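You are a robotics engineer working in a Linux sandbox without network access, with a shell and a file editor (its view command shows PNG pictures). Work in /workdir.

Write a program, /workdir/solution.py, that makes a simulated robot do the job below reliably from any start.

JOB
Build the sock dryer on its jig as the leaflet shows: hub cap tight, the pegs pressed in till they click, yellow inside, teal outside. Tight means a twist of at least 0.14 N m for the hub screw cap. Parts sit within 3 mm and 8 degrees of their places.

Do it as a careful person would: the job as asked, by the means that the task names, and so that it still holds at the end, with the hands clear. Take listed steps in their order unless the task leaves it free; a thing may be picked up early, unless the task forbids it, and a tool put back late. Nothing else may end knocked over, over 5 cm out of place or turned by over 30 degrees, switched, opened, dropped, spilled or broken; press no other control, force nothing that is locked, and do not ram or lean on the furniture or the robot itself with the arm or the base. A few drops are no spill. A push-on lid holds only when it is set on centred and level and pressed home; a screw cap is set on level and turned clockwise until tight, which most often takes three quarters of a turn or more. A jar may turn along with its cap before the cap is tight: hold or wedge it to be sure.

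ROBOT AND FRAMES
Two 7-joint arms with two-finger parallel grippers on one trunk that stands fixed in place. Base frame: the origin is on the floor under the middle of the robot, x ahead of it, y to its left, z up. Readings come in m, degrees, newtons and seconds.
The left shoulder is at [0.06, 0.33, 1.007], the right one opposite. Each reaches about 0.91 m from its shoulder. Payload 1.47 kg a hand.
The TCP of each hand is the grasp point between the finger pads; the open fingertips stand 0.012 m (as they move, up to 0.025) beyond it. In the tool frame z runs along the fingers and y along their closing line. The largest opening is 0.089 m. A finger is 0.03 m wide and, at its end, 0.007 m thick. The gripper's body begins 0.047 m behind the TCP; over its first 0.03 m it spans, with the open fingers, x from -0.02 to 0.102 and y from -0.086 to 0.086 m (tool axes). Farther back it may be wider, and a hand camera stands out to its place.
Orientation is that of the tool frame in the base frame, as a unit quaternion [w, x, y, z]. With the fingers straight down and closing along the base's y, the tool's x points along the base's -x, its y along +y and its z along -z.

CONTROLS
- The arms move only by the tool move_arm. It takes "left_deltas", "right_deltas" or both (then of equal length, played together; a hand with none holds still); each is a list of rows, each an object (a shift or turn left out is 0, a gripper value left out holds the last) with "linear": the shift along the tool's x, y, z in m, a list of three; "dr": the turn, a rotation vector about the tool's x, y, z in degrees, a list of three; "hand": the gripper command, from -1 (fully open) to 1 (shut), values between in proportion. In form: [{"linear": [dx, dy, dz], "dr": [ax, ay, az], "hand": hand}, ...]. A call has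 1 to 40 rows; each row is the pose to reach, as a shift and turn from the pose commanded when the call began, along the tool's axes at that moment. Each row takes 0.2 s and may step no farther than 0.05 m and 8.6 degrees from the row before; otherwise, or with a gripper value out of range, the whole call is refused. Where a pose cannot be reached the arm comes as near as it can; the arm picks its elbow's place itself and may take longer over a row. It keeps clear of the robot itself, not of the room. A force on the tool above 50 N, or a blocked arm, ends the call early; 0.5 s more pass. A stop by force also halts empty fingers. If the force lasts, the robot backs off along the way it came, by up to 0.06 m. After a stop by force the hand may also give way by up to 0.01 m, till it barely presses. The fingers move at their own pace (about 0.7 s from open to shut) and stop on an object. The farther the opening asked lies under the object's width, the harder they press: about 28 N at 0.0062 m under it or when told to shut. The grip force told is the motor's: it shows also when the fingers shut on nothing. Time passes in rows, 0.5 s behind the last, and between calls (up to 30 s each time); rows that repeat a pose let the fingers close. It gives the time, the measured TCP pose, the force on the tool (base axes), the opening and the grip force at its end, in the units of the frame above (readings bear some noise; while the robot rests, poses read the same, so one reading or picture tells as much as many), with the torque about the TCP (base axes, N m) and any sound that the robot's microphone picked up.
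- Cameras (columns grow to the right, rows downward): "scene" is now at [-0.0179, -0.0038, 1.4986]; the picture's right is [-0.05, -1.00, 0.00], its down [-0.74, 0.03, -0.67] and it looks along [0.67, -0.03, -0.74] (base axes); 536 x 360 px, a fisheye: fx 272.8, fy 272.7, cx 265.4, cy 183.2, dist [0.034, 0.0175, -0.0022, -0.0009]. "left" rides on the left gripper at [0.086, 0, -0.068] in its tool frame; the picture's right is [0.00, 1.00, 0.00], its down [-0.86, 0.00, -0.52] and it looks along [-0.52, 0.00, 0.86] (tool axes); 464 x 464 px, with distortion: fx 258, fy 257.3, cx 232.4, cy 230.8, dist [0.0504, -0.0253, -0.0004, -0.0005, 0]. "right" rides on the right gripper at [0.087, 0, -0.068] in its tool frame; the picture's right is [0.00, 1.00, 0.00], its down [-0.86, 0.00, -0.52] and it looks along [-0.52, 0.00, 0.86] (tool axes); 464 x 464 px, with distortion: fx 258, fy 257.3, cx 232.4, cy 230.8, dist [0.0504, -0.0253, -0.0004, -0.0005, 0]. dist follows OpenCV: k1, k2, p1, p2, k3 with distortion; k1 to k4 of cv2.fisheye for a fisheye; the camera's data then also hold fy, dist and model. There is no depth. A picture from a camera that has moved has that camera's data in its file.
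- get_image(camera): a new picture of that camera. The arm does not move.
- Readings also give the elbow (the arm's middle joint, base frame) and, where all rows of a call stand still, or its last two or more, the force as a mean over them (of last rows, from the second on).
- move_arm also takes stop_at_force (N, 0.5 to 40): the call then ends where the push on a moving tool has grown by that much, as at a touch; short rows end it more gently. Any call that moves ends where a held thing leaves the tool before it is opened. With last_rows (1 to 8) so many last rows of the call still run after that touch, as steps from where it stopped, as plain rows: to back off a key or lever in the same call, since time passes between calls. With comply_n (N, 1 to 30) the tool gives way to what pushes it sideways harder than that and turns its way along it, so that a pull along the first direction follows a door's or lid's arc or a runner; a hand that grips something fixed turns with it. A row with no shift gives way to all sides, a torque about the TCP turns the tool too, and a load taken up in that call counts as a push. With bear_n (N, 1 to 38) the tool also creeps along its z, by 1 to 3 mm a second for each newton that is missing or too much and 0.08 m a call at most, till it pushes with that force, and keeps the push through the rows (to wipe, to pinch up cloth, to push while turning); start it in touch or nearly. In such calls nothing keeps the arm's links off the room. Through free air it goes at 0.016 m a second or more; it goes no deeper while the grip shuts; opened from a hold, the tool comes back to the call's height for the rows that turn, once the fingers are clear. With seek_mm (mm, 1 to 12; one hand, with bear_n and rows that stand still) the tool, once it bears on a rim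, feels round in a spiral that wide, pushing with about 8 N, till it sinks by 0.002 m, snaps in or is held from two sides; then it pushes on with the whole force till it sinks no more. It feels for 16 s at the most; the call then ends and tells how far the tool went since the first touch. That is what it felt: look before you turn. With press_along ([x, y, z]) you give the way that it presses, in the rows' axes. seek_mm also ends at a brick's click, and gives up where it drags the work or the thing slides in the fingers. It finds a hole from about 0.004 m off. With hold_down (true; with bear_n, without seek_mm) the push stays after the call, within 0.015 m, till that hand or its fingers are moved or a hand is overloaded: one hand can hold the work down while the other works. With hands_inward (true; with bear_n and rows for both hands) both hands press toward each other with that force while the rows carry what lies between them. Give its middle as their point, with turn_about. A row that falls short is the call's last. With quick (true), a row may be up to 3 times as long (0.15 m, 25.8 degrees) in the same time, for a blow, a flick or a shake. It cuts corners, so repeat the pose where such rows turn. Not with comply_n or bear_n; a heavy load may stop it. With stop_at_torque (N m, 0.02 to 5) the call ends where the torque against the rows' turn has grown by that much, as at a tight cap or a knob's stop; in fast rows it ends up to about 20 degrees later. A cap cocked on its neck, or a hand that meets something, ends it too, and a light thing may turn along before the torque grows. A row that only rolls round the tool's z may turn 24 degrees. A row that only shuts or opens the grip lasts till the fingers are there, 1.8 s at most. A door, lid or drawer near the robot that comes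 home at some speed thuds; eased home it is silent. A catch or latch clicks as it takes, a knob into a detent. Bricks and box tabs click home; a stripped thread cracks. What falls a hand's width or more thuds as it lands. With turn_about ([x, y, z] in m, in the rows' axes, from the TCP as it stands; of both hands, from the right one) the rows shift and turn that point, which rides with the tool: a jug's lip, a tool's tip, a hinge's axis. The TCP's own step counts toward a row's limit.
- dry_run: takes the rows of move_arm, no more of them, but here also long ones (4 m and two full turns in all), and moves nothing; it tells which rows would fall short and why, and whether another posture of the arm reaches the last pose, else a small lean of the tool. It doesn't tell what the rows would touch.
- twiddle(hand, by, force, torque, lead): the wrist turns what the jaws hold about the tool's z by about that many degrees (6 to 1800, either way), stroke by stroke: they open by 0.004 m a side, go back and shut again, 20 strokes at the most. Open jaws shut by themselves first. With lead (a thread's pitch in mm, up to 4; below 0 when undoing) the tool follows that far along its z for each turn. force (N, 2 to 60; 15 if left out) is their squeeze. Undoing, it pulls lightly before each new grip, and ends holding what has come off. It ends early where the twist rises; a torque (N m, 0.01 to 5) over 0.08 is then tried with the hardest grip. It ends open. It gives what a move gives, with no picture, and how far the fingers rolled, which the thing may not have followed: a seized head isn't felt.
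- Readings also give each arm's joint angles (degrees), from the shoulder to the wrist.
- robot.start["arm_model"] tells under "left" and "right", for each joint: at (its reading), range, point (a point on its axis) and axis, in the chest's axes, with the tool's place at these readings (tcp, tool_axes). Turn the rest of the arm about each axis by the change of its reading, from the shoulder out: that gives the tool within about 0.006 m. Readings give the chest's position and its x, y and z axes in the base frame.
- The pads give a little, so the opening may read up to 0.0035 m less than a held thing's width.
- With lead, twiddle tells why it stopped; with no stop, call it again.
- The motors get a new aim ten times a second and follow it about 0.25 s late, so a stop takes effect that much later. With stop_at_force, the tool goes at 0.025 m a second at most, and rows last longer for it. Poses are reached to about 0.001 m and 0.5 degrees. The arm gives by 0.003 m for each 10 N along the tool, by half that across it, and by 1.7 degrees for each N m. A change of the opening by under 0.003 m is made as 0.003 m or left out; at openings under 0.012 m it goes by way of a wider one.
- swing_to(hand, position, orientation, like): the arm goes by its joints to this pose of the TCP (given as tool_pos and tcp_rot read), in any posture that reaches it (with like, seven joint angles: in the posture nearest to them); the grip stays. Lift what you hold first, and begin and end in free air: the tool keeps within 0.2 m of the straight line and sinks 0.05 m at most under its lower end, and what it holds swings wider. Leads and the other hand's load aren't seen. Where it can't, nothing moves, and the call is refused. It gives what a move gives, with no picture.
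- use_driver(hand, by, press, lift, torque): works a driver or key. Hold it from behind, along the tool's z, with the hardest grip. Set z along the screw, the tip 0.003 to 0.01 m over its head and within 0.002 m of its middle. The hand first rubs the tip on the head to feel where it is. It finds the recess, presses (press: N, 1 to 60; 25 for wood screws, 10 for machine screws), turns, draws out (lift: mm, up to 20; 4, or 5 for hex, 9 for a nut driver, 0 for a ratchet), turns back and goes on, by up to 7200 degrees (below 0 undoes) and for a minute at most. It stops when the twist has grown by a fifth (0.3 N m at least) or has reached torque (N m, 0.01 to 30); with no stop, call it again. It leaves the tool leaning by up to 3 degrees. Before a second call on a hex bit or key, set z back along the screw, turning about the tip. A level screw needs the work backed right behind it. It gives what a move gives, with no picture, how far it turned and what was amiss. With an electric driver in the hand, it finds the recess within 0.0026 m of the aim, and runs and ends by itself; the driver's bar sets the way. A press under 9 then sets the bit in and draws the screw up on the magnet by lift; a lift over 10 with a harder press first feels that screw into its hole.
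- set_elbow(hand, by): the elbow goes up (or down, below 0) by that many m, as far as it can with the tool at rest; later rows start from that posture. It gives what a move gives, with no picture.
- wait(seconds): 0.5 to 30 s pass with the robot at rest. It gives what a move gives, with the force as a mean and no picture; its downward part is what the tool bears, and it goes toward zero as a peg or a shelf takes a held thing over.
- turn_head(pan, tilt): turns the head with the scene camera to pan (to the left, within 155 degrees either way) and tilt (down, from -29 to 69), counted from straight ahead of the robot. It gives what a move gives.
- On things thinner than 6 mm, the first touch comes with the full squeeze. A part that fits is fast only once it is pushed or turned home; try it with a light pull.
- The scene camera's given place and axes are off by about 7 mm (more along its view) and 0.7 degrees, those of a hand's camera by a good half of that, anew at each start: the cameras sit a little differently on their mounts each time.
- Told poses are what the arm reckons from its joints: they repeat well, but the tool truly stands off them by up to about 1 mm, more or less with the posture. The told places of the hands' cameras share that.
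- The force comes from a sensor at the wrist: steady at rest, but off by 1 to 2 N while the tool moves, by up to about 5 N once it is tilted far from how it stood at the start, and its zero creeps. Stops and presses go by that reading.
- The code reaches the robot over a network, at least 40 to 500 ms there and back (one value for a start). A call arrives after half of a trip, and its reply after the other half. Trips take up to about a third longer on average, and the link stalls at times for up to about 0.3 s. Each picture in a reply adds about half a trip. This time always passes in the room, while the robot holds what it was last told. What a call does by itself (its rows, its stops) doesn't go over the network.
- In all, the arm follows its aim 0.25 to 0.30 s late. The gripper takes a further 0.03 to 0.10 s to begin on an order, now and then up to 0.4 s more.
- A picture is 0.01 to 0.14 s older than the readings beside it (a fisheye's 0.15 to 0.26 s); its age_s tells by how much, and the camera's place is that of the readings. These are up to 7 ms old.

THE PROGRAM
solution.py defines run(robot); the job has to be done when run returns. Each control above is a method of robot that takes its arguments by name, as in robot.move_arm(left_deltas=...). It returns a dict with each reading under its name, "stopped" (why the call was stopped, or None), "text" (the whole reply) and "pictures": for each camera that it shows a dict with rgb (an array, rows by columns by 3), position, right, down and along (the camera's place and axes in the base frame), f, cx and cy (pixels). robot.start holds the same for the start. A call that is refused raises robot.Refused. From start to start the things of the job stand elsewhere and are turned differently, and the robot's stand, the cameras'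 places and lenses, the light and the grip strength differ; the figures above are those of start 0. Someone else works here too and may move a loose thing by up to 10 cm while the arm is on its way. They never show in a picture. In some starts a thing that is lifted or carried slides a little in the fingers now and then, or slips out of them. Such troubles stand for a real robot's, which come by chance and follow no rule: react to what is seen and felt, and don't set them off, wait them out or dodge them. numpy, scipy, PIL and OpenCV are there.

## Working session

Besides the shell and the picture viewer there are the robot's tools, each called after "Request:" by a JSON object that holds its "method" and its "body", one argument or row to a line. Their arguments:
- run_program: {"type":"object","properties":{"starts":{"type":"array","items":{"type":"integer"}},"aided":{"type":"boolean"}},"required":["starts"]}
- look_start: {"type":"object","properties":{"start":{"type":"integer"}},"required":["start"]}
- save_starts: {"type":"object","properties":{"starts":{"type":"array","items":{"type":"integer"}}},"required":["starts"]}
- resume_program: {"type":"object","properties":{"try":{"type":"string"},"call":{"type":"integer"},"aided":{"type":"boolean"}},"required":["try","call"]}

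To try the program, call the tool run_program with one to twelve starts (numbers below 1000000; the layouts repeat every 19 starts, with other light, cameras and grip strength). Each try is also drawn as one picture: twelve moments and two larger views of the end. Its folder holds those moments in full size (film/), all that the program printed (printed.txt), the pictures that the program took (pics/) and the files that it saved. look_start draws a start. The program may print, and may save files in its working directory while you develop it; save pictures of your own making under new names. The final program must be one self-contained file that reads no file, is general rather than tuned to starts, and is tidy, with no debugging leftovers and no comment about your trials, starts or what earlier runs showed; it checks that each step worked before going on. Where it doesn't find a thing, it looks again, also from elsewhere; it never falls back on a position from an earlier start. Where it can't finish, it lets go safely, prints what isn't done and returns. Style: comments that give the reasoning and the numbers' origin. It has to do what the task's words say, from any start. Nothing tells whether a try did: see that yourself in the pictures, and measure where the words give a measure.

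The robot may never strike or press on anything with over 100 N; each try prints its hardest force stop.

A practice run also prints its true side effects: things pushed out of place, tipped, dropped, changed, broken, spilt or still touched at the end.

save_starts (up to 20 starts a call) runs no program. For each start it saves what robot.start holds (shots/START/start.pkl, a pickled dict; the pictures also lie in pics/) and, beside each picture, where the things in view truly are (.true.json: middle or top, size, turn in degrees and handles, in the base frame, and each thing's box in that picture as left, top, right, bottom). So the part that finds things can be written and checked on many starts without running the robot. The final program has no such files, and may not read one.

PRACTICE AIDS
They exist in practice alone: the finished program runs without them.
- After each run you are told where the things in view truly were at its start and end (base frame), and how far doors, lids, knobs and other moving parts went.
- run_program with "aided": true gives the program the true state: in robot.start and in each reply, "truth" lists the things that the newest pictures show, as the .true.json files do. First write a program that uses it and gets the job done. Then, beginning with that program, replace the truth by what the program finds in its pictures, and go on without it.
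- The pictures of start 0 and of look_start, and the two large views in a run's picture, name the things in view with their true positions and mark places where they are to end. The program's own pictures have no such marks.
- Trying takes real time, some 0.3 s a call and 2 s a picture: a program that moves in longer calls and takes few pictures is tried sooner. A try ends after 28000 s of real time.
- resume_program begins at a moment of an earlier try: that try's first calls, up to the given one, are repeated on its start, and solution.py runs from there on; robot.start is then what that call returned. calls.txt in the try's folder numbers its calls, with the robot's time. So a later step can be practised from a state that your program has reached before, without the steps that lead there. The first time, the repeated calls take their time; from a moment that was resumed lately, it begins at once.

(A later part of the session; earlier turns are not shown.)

```bash
cd /workdir && wc -l src/*.py dev/*.py && ls
```

```text
   202 src/p1_geometry.py
   353 src/p2_hand.py
   414 src/p3_vision.py
   606 src/p4_job.py
   121 dev/base.py
  1673 dev/best_028.py
    11 dev/c1.py
    25 dev/c2.py
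    11 dev/crop.py
    19 dev/dbg.py
    17 dev/e1.py
    14 dev/e10.py
    32 dev/e11.py
    43 dev/e12.py
    29 dev/e13.py
    17 dev/e14.py
    18 dev/e15.py
    22 dev/e2.py
    32 dev/e3.py
    35 dev/e4.py
    22 dev/e5.py
    43 dev/e6.py
    15 dev/e7.py
    19 dev/e8.py
    35 dev/e9.py
    32 dev/geo.py
    24 dev/kin.py
    48 dev/lib.py
    16 dev/m1.py
    23 dev/m2.py
    16 dev/m3.py
    39 dev/m4.py
    34 dev/m5.py
    44 dev/m6.py
    17 dev/m7.py
    22 dev/off.py
     8 dev/pics.py
    24 dev/reach.py
    15 dev/resume.py
    12 dev/show.py
     9 dev/sub.py
    14 dev/t1.py
    16 dev/t10.py
    27 dev/t11.py
    20 dev/t2.py
    11 dev/t3.py
    31 dev/t4.py
    10 dev/t5.py
    19 dev/t6.py
    19 dev/t7.py
     7 dev/t8.py
    22 dev/t9.py
    94 dev/trace.py
    82 dev/vis.py
  4583 total
dev
pics
runs
shots
solution.py
src
start0
```

```bash
cd /workdir && cat src/p1_geometry.py
```

```text
"""Builds the sock dryer on its jig in the leaflet's order: arms, cap, yellow pegs, teal pegs.

The head camera only finds the jig.  Both hand cameras are then calibrated on the hub, and every
part is measured by fitting its known edges to a close picture.  Every move is checked against a
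hull of the gripper and a model of what stands on the table.  Lengths are in m, angles in degrees.
"""
import collections
import copy
import functools
import itertools

import cv2
import numpy as np
from scipy.optimize import least_squares
from scipy.spatial.transform import Rotation

MM = 0.001
UP = np.array([0.0, 0.0, 1.0])

# The product and its jig, measured in close pictures of the hand cameras.
# Heights count from the top of the hub's wedges, which the cameras see best.
TABLE, BOARD = -95.6 * MM, -17.6 * MM
BOARD_RADIUS, HUB_RADIUS, PIN_RADIUS = 168 * MM, 35.5 * MM, 25 * MM
POST_HEIGHT = 10.5 * MM
# An arm's frame: origin on its underside below the root hole, x towards the tip.
ARM_ROOT, ARM_MIDDLE, ARM_TIP, ARM_HEIGHT = -8.8 * MM, 64.7 * MM, 138.2 * MM, 17.6 * MM
SOCKETS, SOCKET_TOP, BAR_TOP = (67 * MM, 129.8 * MM), 15.05 * MM, 12.7 * MM
# The cap's frame: origin in the middle of its underside.
FLANGE_RADIUS, FLANGE_TOP, KNOB_RADIUS, CAP_HEIGHT = 29.3 * MM, 2 * MM, 16 * MM, 18 * MM
# A peg's frame: origin in the middle of its top, x along its 16 mm profile.
PEG_LENGTH, STUD_LENGTH, PEG_IN_RACK = 65 * MM, 10 * MM, 70 * MM
BAR_WIDTH = 12 * MM  # of arms and pegs alike


class Trouble(Exception):
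    """A step went wrong; the caller may look again and retry it."""


# ---------------------------------------------------------------------------------- geometry

def rot(vector):
    """Rotation matrix of a rotation vector in degrees."""
    return cv2.Rodrigues(np.radians(np.asarray(vector, float)))[0]


def rotvec(R):
    return Rotation.from_matrix(R).as_rotvec(degrees=True)


def wrap(angle, period=360):
    return (angle + period / 2) % period - period / 2


def heading(angle):
    return np.array([np.cos(np.radians(angle)), np.sin(np.radians(angle)), 0.0])


def bearing(vector):
    return float(np.degrees(np.arctan2(vector[1], vector[0])))


def length(vector):
    return float(np.linalg.norm(vector))


class Pose:
    """A frame: position p, and axes as the columns of R."""

    def __init__(self, p=(0, 0, 0), R=np.eye(3)):
        self.p, self.R = np.array(p, float), R

    def __mul__(self, other):
        return Pose(self.p + self.R @ other.p, self.R @ other.R)

    def __add__(self, shift):
        return Pose(self.p + shift, self.R)

    def __call__(self, points):
        return self.p + np.asarray(points, float) @ self.R.T

    @property
    def inverse(self):
        return Pose(-self.R.T @ self.p, self.R.T)

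    @property
    def yaw(self):
        return bearing(self.R[:, 0])

    def towards(self, other, share):
        return Pose(self.p + share * (other.p - self.p), self.R @ rot(share * rotvec(self.R.T @ other.R)))


def level(p, yaw=0.0):
    return Pose(p, rot(yaw * UP))


def tool(yaw, lean=0.0, roll=0.0):
    """Fingers down, the camera's side towards yaw; with lean the fingers point that way too."""
    return rot([0, 0, yaw]) @ rot([roll, 0, 0]) @ rot([0, -lean, 0]) @ np.diag([1.0, -1.0, -1.0])


def between(a, b, step, turn):
    """Evenly spaced poses after a up to b."""
    count = int(np.ceil(max(length(b.p - a.p) / step, length(rotvec(a.R.T @ b.R)) / turn, 1)))
    return [a.towards(b, (i + 1) / count) for i in range(count)]


# ---------------------------------------------------------------------------------- clearance

FULL_OPENING = 88.7 * MM


def fingertip(opening):
    """How far the tips stand beyond the TCP: 12 mm when open, more as their 54.7 mm links swing in."""
    return np.sqrt(54.7 ** 2 - (35 - (FULL_OPENING - opening) / MM / 2) ** 2) * MM - 30 * MM


def prism(front, back, slack):
    """Points (x, y, z, radius) on a solid between two rectangles (z, x0, x1, y0, y1), all in mm."""
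    front, back = np.array(front, float), np.array(back, float)
    points = []
    for share in np.linspace(0, 1, int(length(back - front) / 14) + 2):
        z, x0, x1, y0, y1 = front + share * (back - front)
        xs, ys = np.linspace(x0, x1, int((x1 - x0) / 8) + 2), np.linspace(y0, y1, int((y1 - y0) / 8) + 2)
        points += [(x, y, z, slack) for x in xs for y in ys if share == 0 or x in (x0, x1) or y in (y0, y1)]
    return np.array(points) * MM


def finger_parts(opening):
    """Both fingers in the tool frame as convex solids, from side pictures taken with the other hand.

    The pads are placed to a millimetre and get no slack."""
    tip, inner = fingertip(opening) / MM, opening / MM / 2
    knee_y, knee_z = (np.interp(opening / MM, (12, 30, 89), end) for end in ((57, 65, 86), (-45, -47, -62)))
    finger = [prism((tip, -15, 15, inner, inner + 7), (tip - 15, -15, 15, inner, inner + 7), 0),
              prism((tip - 16, -15, 15, inner, inner + 12), (tip - 42, -15, 15, inner, inner + 14), 1),
              prism((tip - 42, -13, 13, inner + 7, inner + 14), (knee_z, -10, 10, knee_y - 7, knee_y), 2)]
    return finger + [part * [1, -1, 1, 1] for part in finger]


@functools.cache
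def gripper_hull(opening):
    """The whole gripper's skin in the tool frame, with 3 to 4 mm of slack behind the fingers."""
    return np.vstack(finger_parts(opening) + [
        prism((-47, -25, 25, -52, 52), (-150, -38, 38, -47, 47), 3),    # body
        prism((-76, -62, -35, -18, 18), (-113, -62, -35, -18, 18), 3),  # box behind it
        prism((-60, 95, 102, -15, 15), (-76, 76, 112, -15, 15), 3),     # camera
        prism((-76, 76, 112, -15, 15), (-120, 38, 50, -15, 15), 3),     # its bracket
        prism((-150, -36, 36, -50, 50), (-190, -36, 36, -50, 50), 4),   # flange
        np.array([[0, 0, -215, 48], [0, 0, -255, 48]]) * MM])           # wrist


def pinch(point, yaw, lean, width):
    """The tool's pose that takes a thing of this width with the fingers' lowest corner level with point.

    The upright line through point passes the TCP, so that pushes along it twist nothing; at a strong
    lean it would miss the pads, and then passes just beside that corner instead."""
    angle = np.radians(abs(lean))
    depth = fingertip(width) * np.cos(angle) + 15 * MM * np.sin(angle)
    ahead = fingertip(width) * np.sin(angle) - 15 * MM * np.cos(angle)
    return Pose(point + depth * UP - np.sign(lean) * max(0, ahead) * heading(yaw), tool(yaw, lean))


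def balls(pose, points):
    """Points (x, y, z, radius) of a frame, in the frame's parent."""
    return np.c_[pose(points[:, :3]), points[:, 3]]


class Room:
    """What stands on the table: by name, upright solids (x0, y0, x1, y1, radius, top) round a line."""

    def __init__(self, table):
        self.table, self.solids = table, {}

    def put(self, name, *solids):
        self.solids[name] = np.array([[*a[:2], *b[:2], radius, top] for a, b, radius, top in solids]).reshape(-1, 6)

    def forget(self, name):
        self.solids.pop(name, None)

    def gap(self, points, skip=()):
        """Smallest distance of the points (x, y, z, radius) from anything, counted up to 40 mm."""
        far = 40 * MM
        gap = far if 'table' in skip else min(far, (points[:, 2] - points[:, 3]).min() - self.table)
        solids = np.vstack([np.zeros((0, 6))] + [s for name, s in self.solids.items() if name not in skip])
        low = (points[:, :3] - points[:, 3:]).min(0) - far
        high = (points[:, :2] + points[:, 3:]).max(0) + far
        solids = solids[(np.maximum(solids[:, :2], solids[:, 2:4]) + solids[:, 4:5] > low[:2]).all(1)
                        & (np.minimum(solids[:, :2], solids[:, 2:4]) - solids[:, 4:5] < high).all(1)
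                        & (solids[:, 5] > low[2])]
        if not len(solids):
            return gap
        points = points[points[:, 2] - points[:, 3] < solids[:, 5].max() + far]
        dx, dy = points[:, :1] - solids[:, 0], points[:, 1:2] - solids[:, 1]
        ux, uy = (solids[:, 2:4] - solids[:, :2]).T
        along = np.clip((dx * ux + dy * uy) / (ux * ux + uy * uy + 1e-12), 0, 1)
        beside = np.hypot(dx - along * ux, dy - along * uy) - solids[:, 4]
        above = points[:, 2:3] - solids[:, 5]
        distance = np.where((beside > 0) & (above > 0), np.hypot(beside, above), np.maximum(beside, above))
        return min(gap, (distance - points[:, 3:]).min())
```

```bash
cd /workdir && cat src/p2_hand.py
```

```text
# ---------------------------------------------------------------------------------- the robot

# From the arm model: the wrist's last bend lies 247 mm behind the TCP and 76 mm off the tool's axis,
# and at most 649 mm from the shoulder.  The last 4 mm are left unused, as the arm gets inexact there.
WRIST_BACK, WRIST_ASIDE, STRETCH = 247 * MM, 76 * MM, 645 * MM
NO_LOAD = np.zeros((0, 4))


class Link:
    """The robot and its newest readings, shared by both hands."""

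    def __init__(self, robot):
        self.robot, self.readings = robot, robot.start

    def call(self, control, **arguments):
        try:
            self.readings = getattr(self.robot, control)(**arguments)
        except self.robot.Refused as refusal:
            raise Trouble(f'{control} was refused: {refusal}')
        return self.readings

    def heard(self, *sounds):
        lines = [line for line in self.readings['text'].splitlines() if line.startswith('heard')]
        return any(sound in line for line in lines for sound in sounds)

    def picture(self, camera):
        return self.robot.get_image(camera=camera)['pictures'][camera]


class Hand:
    """One arm: its kinematics, its clearance in the room, and its moves."""

    def __init__(self, link, side, room):
        self.link, self.side, self.room = link, side, room
        start = link.robot.start
        model = start['arm_model'][side]
        chest = Pose(start['chest position'], np.array(start['chest axes']).T)
        self.zero, self.limits = np.array(model['at']), np.array(model['range'], float)
        self.points, self.axes = chest(model['point']), np.array(model['axis']) @ chest.R.T
        self.axes /= np.linalg.norm(self.axes, axis=1)[:, None]
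        self.end = chest * Pose(model['tcp'], np.array(model['tool_axes']).T)
        self.shoulder = self.points[0]
        self.aim = self.pose  # the pose last commanded; under a push it differs from the measured one
        self.part, self.held = None, None  # the part in the fingers, and its pose in the tool frame
        self.view = View(link.picture(side))
        self.camera = self.pose.inverse * self.view.told
        self.mount, self.white = Pose(), 255

    def reading(self, name):
        return np.array(self.link.readings[f'{self.side}_{name}'], float)

    @property
    def pose(self):
        return Pose(self.reading('tool_pos'), Rotation.from_quat(np.roll(self.reading('tcp_rot'), -1)).as_matrix())

    @property
    def opening(self):
        return float(self.reading('opening'))

    @property
    def force(self):
        return self.reading('contact_force')

    @property
    def load(self):
        return NO_LOAD if self.part is None else balls(self.held, self.part.kind.skin)

    def azimuth(self, point):
        return bearing(point - self.shoulder)

    # ------------------------------------------------------------------------------ kinematics

    def forward(self, joints):
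        """The tool's pose, and each joint's centre and axis."""
        p, R, points, axes = np.zeros(3), np.eye(3), [], []
        for point, axis, angle in zip(self.points, self.axes, joints - self.zero):
            points.append(p + R @ point)
            axes.append(R @ axis)
            R = R @ rot(axis * angle)
            p = points[-1] - R @ point
        return Pose(p, R) * self.end, np.array(points), np.array(axes)

    def wrist(self, pose):
        """Where the wrist's last bend lies when it is turned towards the shoulder."""
        back = pose.p - WRIST_BACK * pose.R[:, 2]
        aside = self.shoulder - back
        aside -= (aside @ pose.R[:, 2]) * pose.R[:, 2]
        return back + WRIST_ASIDE * aside / max(length(aside), 1e-6)

    def stretch(self, pose):
        return length(self.wrist(pose) - self.shoulder)

    def solve(self, pose, joints, swivel=0.0):
        """Joint angles for a pose by damped least squares, the third joint near swivel; or None."""
        joints = np.array(joints, float)
        for _ in range(60):
            reached, points, axes = self.forward(joints)
            miss = np.r_[pose.p - reached.p, 0.2 * np.radians(rotvec(pose.R @ reached.R.T)),
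                         0.005 * np.radians(swivel - joints[2])]
            J = np.r_[np.cross(axes, reached.p - points).T, 0.2 * axes.T, 0.005 * np.eye(7)[2:3]]
            step = np.degrees(np.linalg.solve(J.T @ J + 2e-5 * np.eye(7), J.T @ miss))
            # 8 degrees are kept from each joint's end for the short straight moves that follow.
            moved = np.clip(joints + step * min(1, 20 / np.abs(step).max()),
                            self.limits[:, 0] + 8, self.limits[:, 1] - 8)
            done, joints = np.abs(moved - joints).max() < 0.05, moved
            if done:
                break
        return joints if length(miss[:6]) < 1.5 * MM else None

    def posture(self, pose):
        """A posture with the elbow up and the wrist little twisted, or None."""
        if self.stretch(pose) > STRETCH + 1e-4:
            return None
        spin = np.sign(self.axes[0, 2])
        azimuth = self.azimuth(self.wrist(pose))
        turn = -spin * wrap(pose.yaw - azimuth)
        best, best_cost = None, np.inf
        for twist, bend in ((0, 40), (0, -40), (70, 40), (-70, 40)):
            joints = self.solve(pose, [spin * azimuth, 30, 0, 100, twist, bend, wrap(turn - twist)])
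            if joints is not None and self.room.gap(self.links(joints)) > 3 * MM:
                cost = 2 * abs(joints[2]) + abs(joints[4]) + 0.3 * abs(joints[6])
                if cost < best_cost:
                    best, best_cost = joints, cost
                if abs(joints[2]) < 10 and abs(joints[4]) < 70:
                    break
        return best

    # ------------------------------------------------------------------------------ clearance

    def links(self, joints):
        """Balls that cover the forearm and the wrist; the radii are from pictures of the arm."""
        _, points, axes = self.forward(joints)
        elbow, wrist = points[3], points[5]
        return np.array([[*(wrist + side * axes[5]), 45 * MM] for side in (-45 * MM, 0, 45 * MM)]
                        + [[*(wrist + share * (elbow - wrist)), 55 * MM] for share in np.linspace(0.25, 1, 6)])

    def gap(self, pose, opening, skip=(), load=NO_LOAD):
        """Clearance of the gripper and its load at a pose."""
        return self.room.gap(balls(pose, np.vstack([gripper_hull(round(opening, 3)), load])), skip)

    def fits(self, poses, opening, skip=(), load=NO_LOAD, gap=1 * MM):
        return (all(self.stretch(pose) <= STRETCH + 1e-4 for pose in poses)
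                and all(self.gap(pose, opening, skip, load) >= gap for pose in poses))

    def raised(self, pose, by):
        """The pose lifted, and drawn towards the shoulder as far as the reach demands."""
        pose = pose + by * UP
        for _ in range(100):
            if self.stretch(pose) <= STRETCH:
                break
            pose = pose + -2 * MM * heading(self.azimuth(self.wrist(pose)))
        return pose

    def effort(self, pose, opening, skip=(), rise=28 * MM):
        """How awkward it is to work at a pose and to rise from it; infinite where it cannot be done."""
        way = [pose + height * UP for height in {0, rise / 2, rise}]
        stretch = max(self.stretch(step) for step in way)
        if stretch > STRETCH - 2 * MM:  # the work may prove to be that much farther
            return np.inf
        gap = min(self.gap(step, opening, skip) for step in way)
        if gap < 1 * MM:
            return np.inf
        tilt = np.degrees(np.arccos(np.clip(-pose.R[2, 2], -1, 1)))
        return (tilt / 30 + abs(wrap(pose.yaw - self.azimuth(pose.p))) / 200
                + max(0, 1 - gap / (6 * MM)) * 2 + max(0, 1 - (STRETCH - stretch) / (15 * MM)) * 2)

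    # ------------------------------------------------------------------------------ the camera

    def picture(self):
        """A picture at rest.  Its place is taken from the tool's reading, on which the moves are based too."""
        self.link.call('wait', seconds=0.5)
        picture = self.link.picture(self.side)
        return dict(picture, position=self.pose.p - View(picture).told.R @ self.camera.inverse.p)

    def look(self):
        self.view = View(self.picture(), self.mount, self.white)
        return self.past_gripper(self.view)

    def past_gripper(self, view):
        body = prism((-47, -25, 25, -52, 52), (-55, -27, 27, -52, 52), 0)
        pose = view.told * self.camera.inverse
        return view.hiding([pose(part[:, :3]) for part in finger_parts(self.opening) + [body]])

    def past_load(self, view):
        return view.hiding([(view.told * self.camera.inverse)(self.load[:, :3])] if self.part else [])

    def viewpoint(self, target, distance, yaw, lean):
        """A pose from which the camera looks straight at the target, leaning more if need be; or None."""
        for more in range(0, 65 - lean, 5):
            camera = Pose(R=tool(yaw, lean + more)) * self.camera
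            pose = Pose(target - camera([0, 0, distance]), tool(yaw, lean + more))
            if self.fits([pose], FULL_OPENING, gap=20 * MM) and self.posture(pose) is not None:
                return pose

    def vantage(self, pose, points):
        """The pose just above and beside the given one from which most of the points are in sight.

        The arm's errors change little over so short a way, so what is measured there holds at the pose."""
        view = self.past_load(self.past_gripper(self.view))
        options = []
        for up, back, aside in itertools.product((45, 60, 80, 110), (0, 25, 50, 75), (0, 25, -25, 50, -50)):
            option = self.raised(pose + level([0, 0, 0], pose.yaw)([-back, aside, 0]) * MM, up * MM)
            pixels = view.lens((option * self.camera * self.mount).inverse(points))
            seen = sample(view.clear, pixels[None], cv2.INTER_NEAREST).mean()
            options.append((length(option.p - pose.p) / 0.2 - seen, option))
        for _, option in sorted(options, key=lambda pair: pair[0]):
            if self.fits([option], self.opening, load=self.load, gap=10 * MM) and self.posture(option) is not None:
                return option
        raise Trouble(f'the {self.side} hand has no place to look from')

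    # ------------------------------------------------------------------------------ moves

    def play(self, poses, opening=None, **options):
        """Runs through the poses, one a row; tells whether the call was stopped."""
        here = self.aim.inverse
        rows = [{'linear': (here * pose).p.tolist(), 'dr': rotvec((here * pose).R).tolist()} for pose in poses]
        if opening is not None:
            for row in rows:
                row['hand'] = float(np.clip(1 - 2 * opening / FULL_OPENING, -1, 1))
        reply = self.link.call('move_arm', **{self.side + '_deltas': rows}, **options)
        # The robot takes the measured pose as its new aim after a stop or a shortfall.
        self.aim = self.pose if reply['stopped'] or 'out of reach' in reply['text'] else poses[-1]
        return bool(reply['stopped'])

    def grip(self, opening):
        if abs(opening - self.opening) > 1.5 * MM:
            self.play([self.aim] * 2, opening)

    def line(self, pose, step=25 * MM, opening=None, **options):
        """A straight move, in calls of 40 rows at the most; tells whether it was stopped."""
        for _ in range(8):
            poses = between(self.aim, pose, step, 7)
            if self.play(poses[:40], opening, **options):
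                return True
            if len(poses) <= 40:
                break
        return False

    def move(self, pose, careful=False, opening=None):
        """A straight move through free air.  Near things it goes slowly and stops at a touch."""
        touch = {'stop_at_force': 6} if careful else {}
        for _ in range(2):  # after a push the aim may be off at first
            if self.line(pose, (5 if careful else 25) * MM, opening, **touch):
                raise Trouble(f'the {self.side} hand was stopped on its way')
            if length(self.pose.p - pose.p) < 2 * MM:
                return
            self.aim = self.pose
        if length(self.pose.p - pose.p) > 4 * MM:
            raise Trouble(f'the {self.side} hand fell short')

    def touch(self, pose, beyond):
        """Comes down towards a pose until something is felt; tells how far above the pose that was."""
        for _ in range(2):  # a chamfer may stop it once
            self.line(pose + -beyond * UP, 2 * MM, stop_at_force=4)
            if self.pose.p[2] < pose.p[2] + 2 * MM:
                break
        return self.pose.p[2] - pose.p[2]

    def feel(self, pose, limit):
        """Sets the part down at a pose; tells whether it found its hole or pin.

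        Where it stands higher than the limit it may have slid in the fingers, which it can only do along
        the pads.  So it is tried every 2 mm along them, and left at the lowest place."""
        heights, step = {}, 0
        for _ in range(12):
            heights[step] = self.touch(pose + 2 * MM * step * heading(pose.yaw), 4 * MM)
            if heights[step] < limit:
                return True
            # Touches repeat to 0.4 mm, and a chamfer lets a part down by 1.5 mm.
            best = min(heights, key=heights.get)
            found = max(heights.values()) - heights[best] > 0.9 * MM
            untried = [other for other in ((best - 1, best + 1) if found else (1, -1, 2, -2, 3, -3))
                       if other not in heights]
            if not untried and (not found or heights[step] < heights[best] + 0.3 * MM):
                return found
            step, clear = (untried + [best])[0], (max(heights.values()) + 4 * MM) * UP
            self.play([Pose(np.r_[self.pose.p[:2], pose.p[2]], pose.R) + clear] * 3)
            self.play([pose + 2 * MM * step * heading(pose.yaw) + clear + rise * UP for rise in (3 * MM, 0)])
        return False

    def press(self, pose):
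        """Pushes straight down to a pose until a snap is heard; tells whether it was.

        A steady push grows by only 1 N for each millimetre of aim, and it bends the arm aside and tilts
        the tool.  So each step also takes out most of what the tool has strayed from its line.  A peg that
        has slid is set upright by that as well, once the push holds it in its socket."""
        rest, first = self.force[2], self.pose
        for step in range(24):
            here, line = self.pose, first.towards(pose, np.clip((step - 1) / 3, 0, 1))
            back = Pose(0.7 * (line.p - here.p) * [1, 1, 0], rot(0.7 * rotvec(pose.R @ here.R.T)))
            stopped = self.play([Pose(self.aim.p + back.p - 3 * MM * UP, back.R @ self.aim.R)])
            if self.link.heard('snap', 'click'):
                return True
            # Push fits take up to about 35 N; the robot itself stops at 50.
            if stopped or self.force[2] - rest > 41 or self.pose.p[2] < pose.p[2] - 12 * MM:
                break
        return False

    def swing_is_clear(self, start, end, gap):
        lowest = min(self.forward(joints)[0].p[2] for joints in (start, end)) - 35 * MM  # a swing may sink by 50
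        for joints in np.linspace(start, end, int(np.abs(end - start).max() / 2.5) + 2):
            pose = self.forward(joints)[0]
            if (pose.p[2] < lowest or self.gap(pose, self.opening, load=self.load) < gap
                    or self.room.gap(self.links(joints)) < gap):
                return False
        return True

    def travel(self, goal):
        """Goes to a pose in free air, no higher than need be, so that a part would not fall far.

        Long straight moves let the elbow sink towards the table; so the arm swings by its joints to
        a chosen posture above the goal and comes down from there."""
        here, now = self.pose, self.reading('joint angles')
        gap = 16 * MM  # the arm model is good to 6 mm, and a swing is fast
        if (length(goal.p - here.p) < 0.1 and length(rotvec(here.R.T @ goal.R)) < 12
                and self.fits(between(here, goal, 10 * MM, 4), self.opening, load=self.load, gap=8 * MM)):
            return self.move(goal)
        final = self.posture(goal)
        if final is None:
            raise Trouble(f'the {self.side} hand cannot reach its goal')
        lifts = np.array([0, 20, 40, 65, 90, 120, 160, 210]) * MM
        starts = [(lift, self.raised(here, lift)) for lift in lifts]
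        starts = [(lift, pose, self.solve(pose, now, now[2]) if lift else now) for lift, pose in starts]
        ends = [(lift, self.raised(goal, lift)) for lift in lifts]
        ends = [(lift, pose, self.solve(pose, final, final[2])) for lift, pose in ends]
        starts, ends = ([(lift, pose, joints) for lift, pose, joints in options if joints is not None
                         and self.gap(pose, self.opening, load=self.load) >= gap] for options in (starts, ends))
        for (up, start, first), (down, end, last) in sorted(itertools.product(starts, ends),
                                                            key=lambda pair: pair[0][0] + pair[1][0]):
            if self.swing_is_clear(first, last, gap):
                if up:
                    self.move(start)
                self.swing(end, last)
                if down:
                    self.move(goal, careful=self.gap(goal, self.opening, load=self.load) < gap)
                return
        raise Trouble(f'the {self.side} hand has no clear way to its goal')

    def swing(self, pose, joints, halvings=3):
        """Swings by the joints.  The robot refuses wide arcs; these are made in halves."""
        quaternion = np.roll(Rotation.from_matrix(pose.R).as_quat(), 1)
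        try:
            reply = self.link.call('swing_to', hand=self.side, position=pose.p.tolist(),
                                   orientation=quaternion.tolist(), like=joints.tolist())
        except Trouble:
            if not halvings:
                raise
            middle = (self.reading('joint angles') + joints) / 2
            self.swing(self.forward(middle)[0], middle, halvings - 1)
            return self.swing(pose, joints, halvings - 1)
        self.aim = self.pose if reply['stopped'] else pose
        if reply['stopped']:
            raise Trouble(f'the {self.side} hand was stopped in a swing')
```

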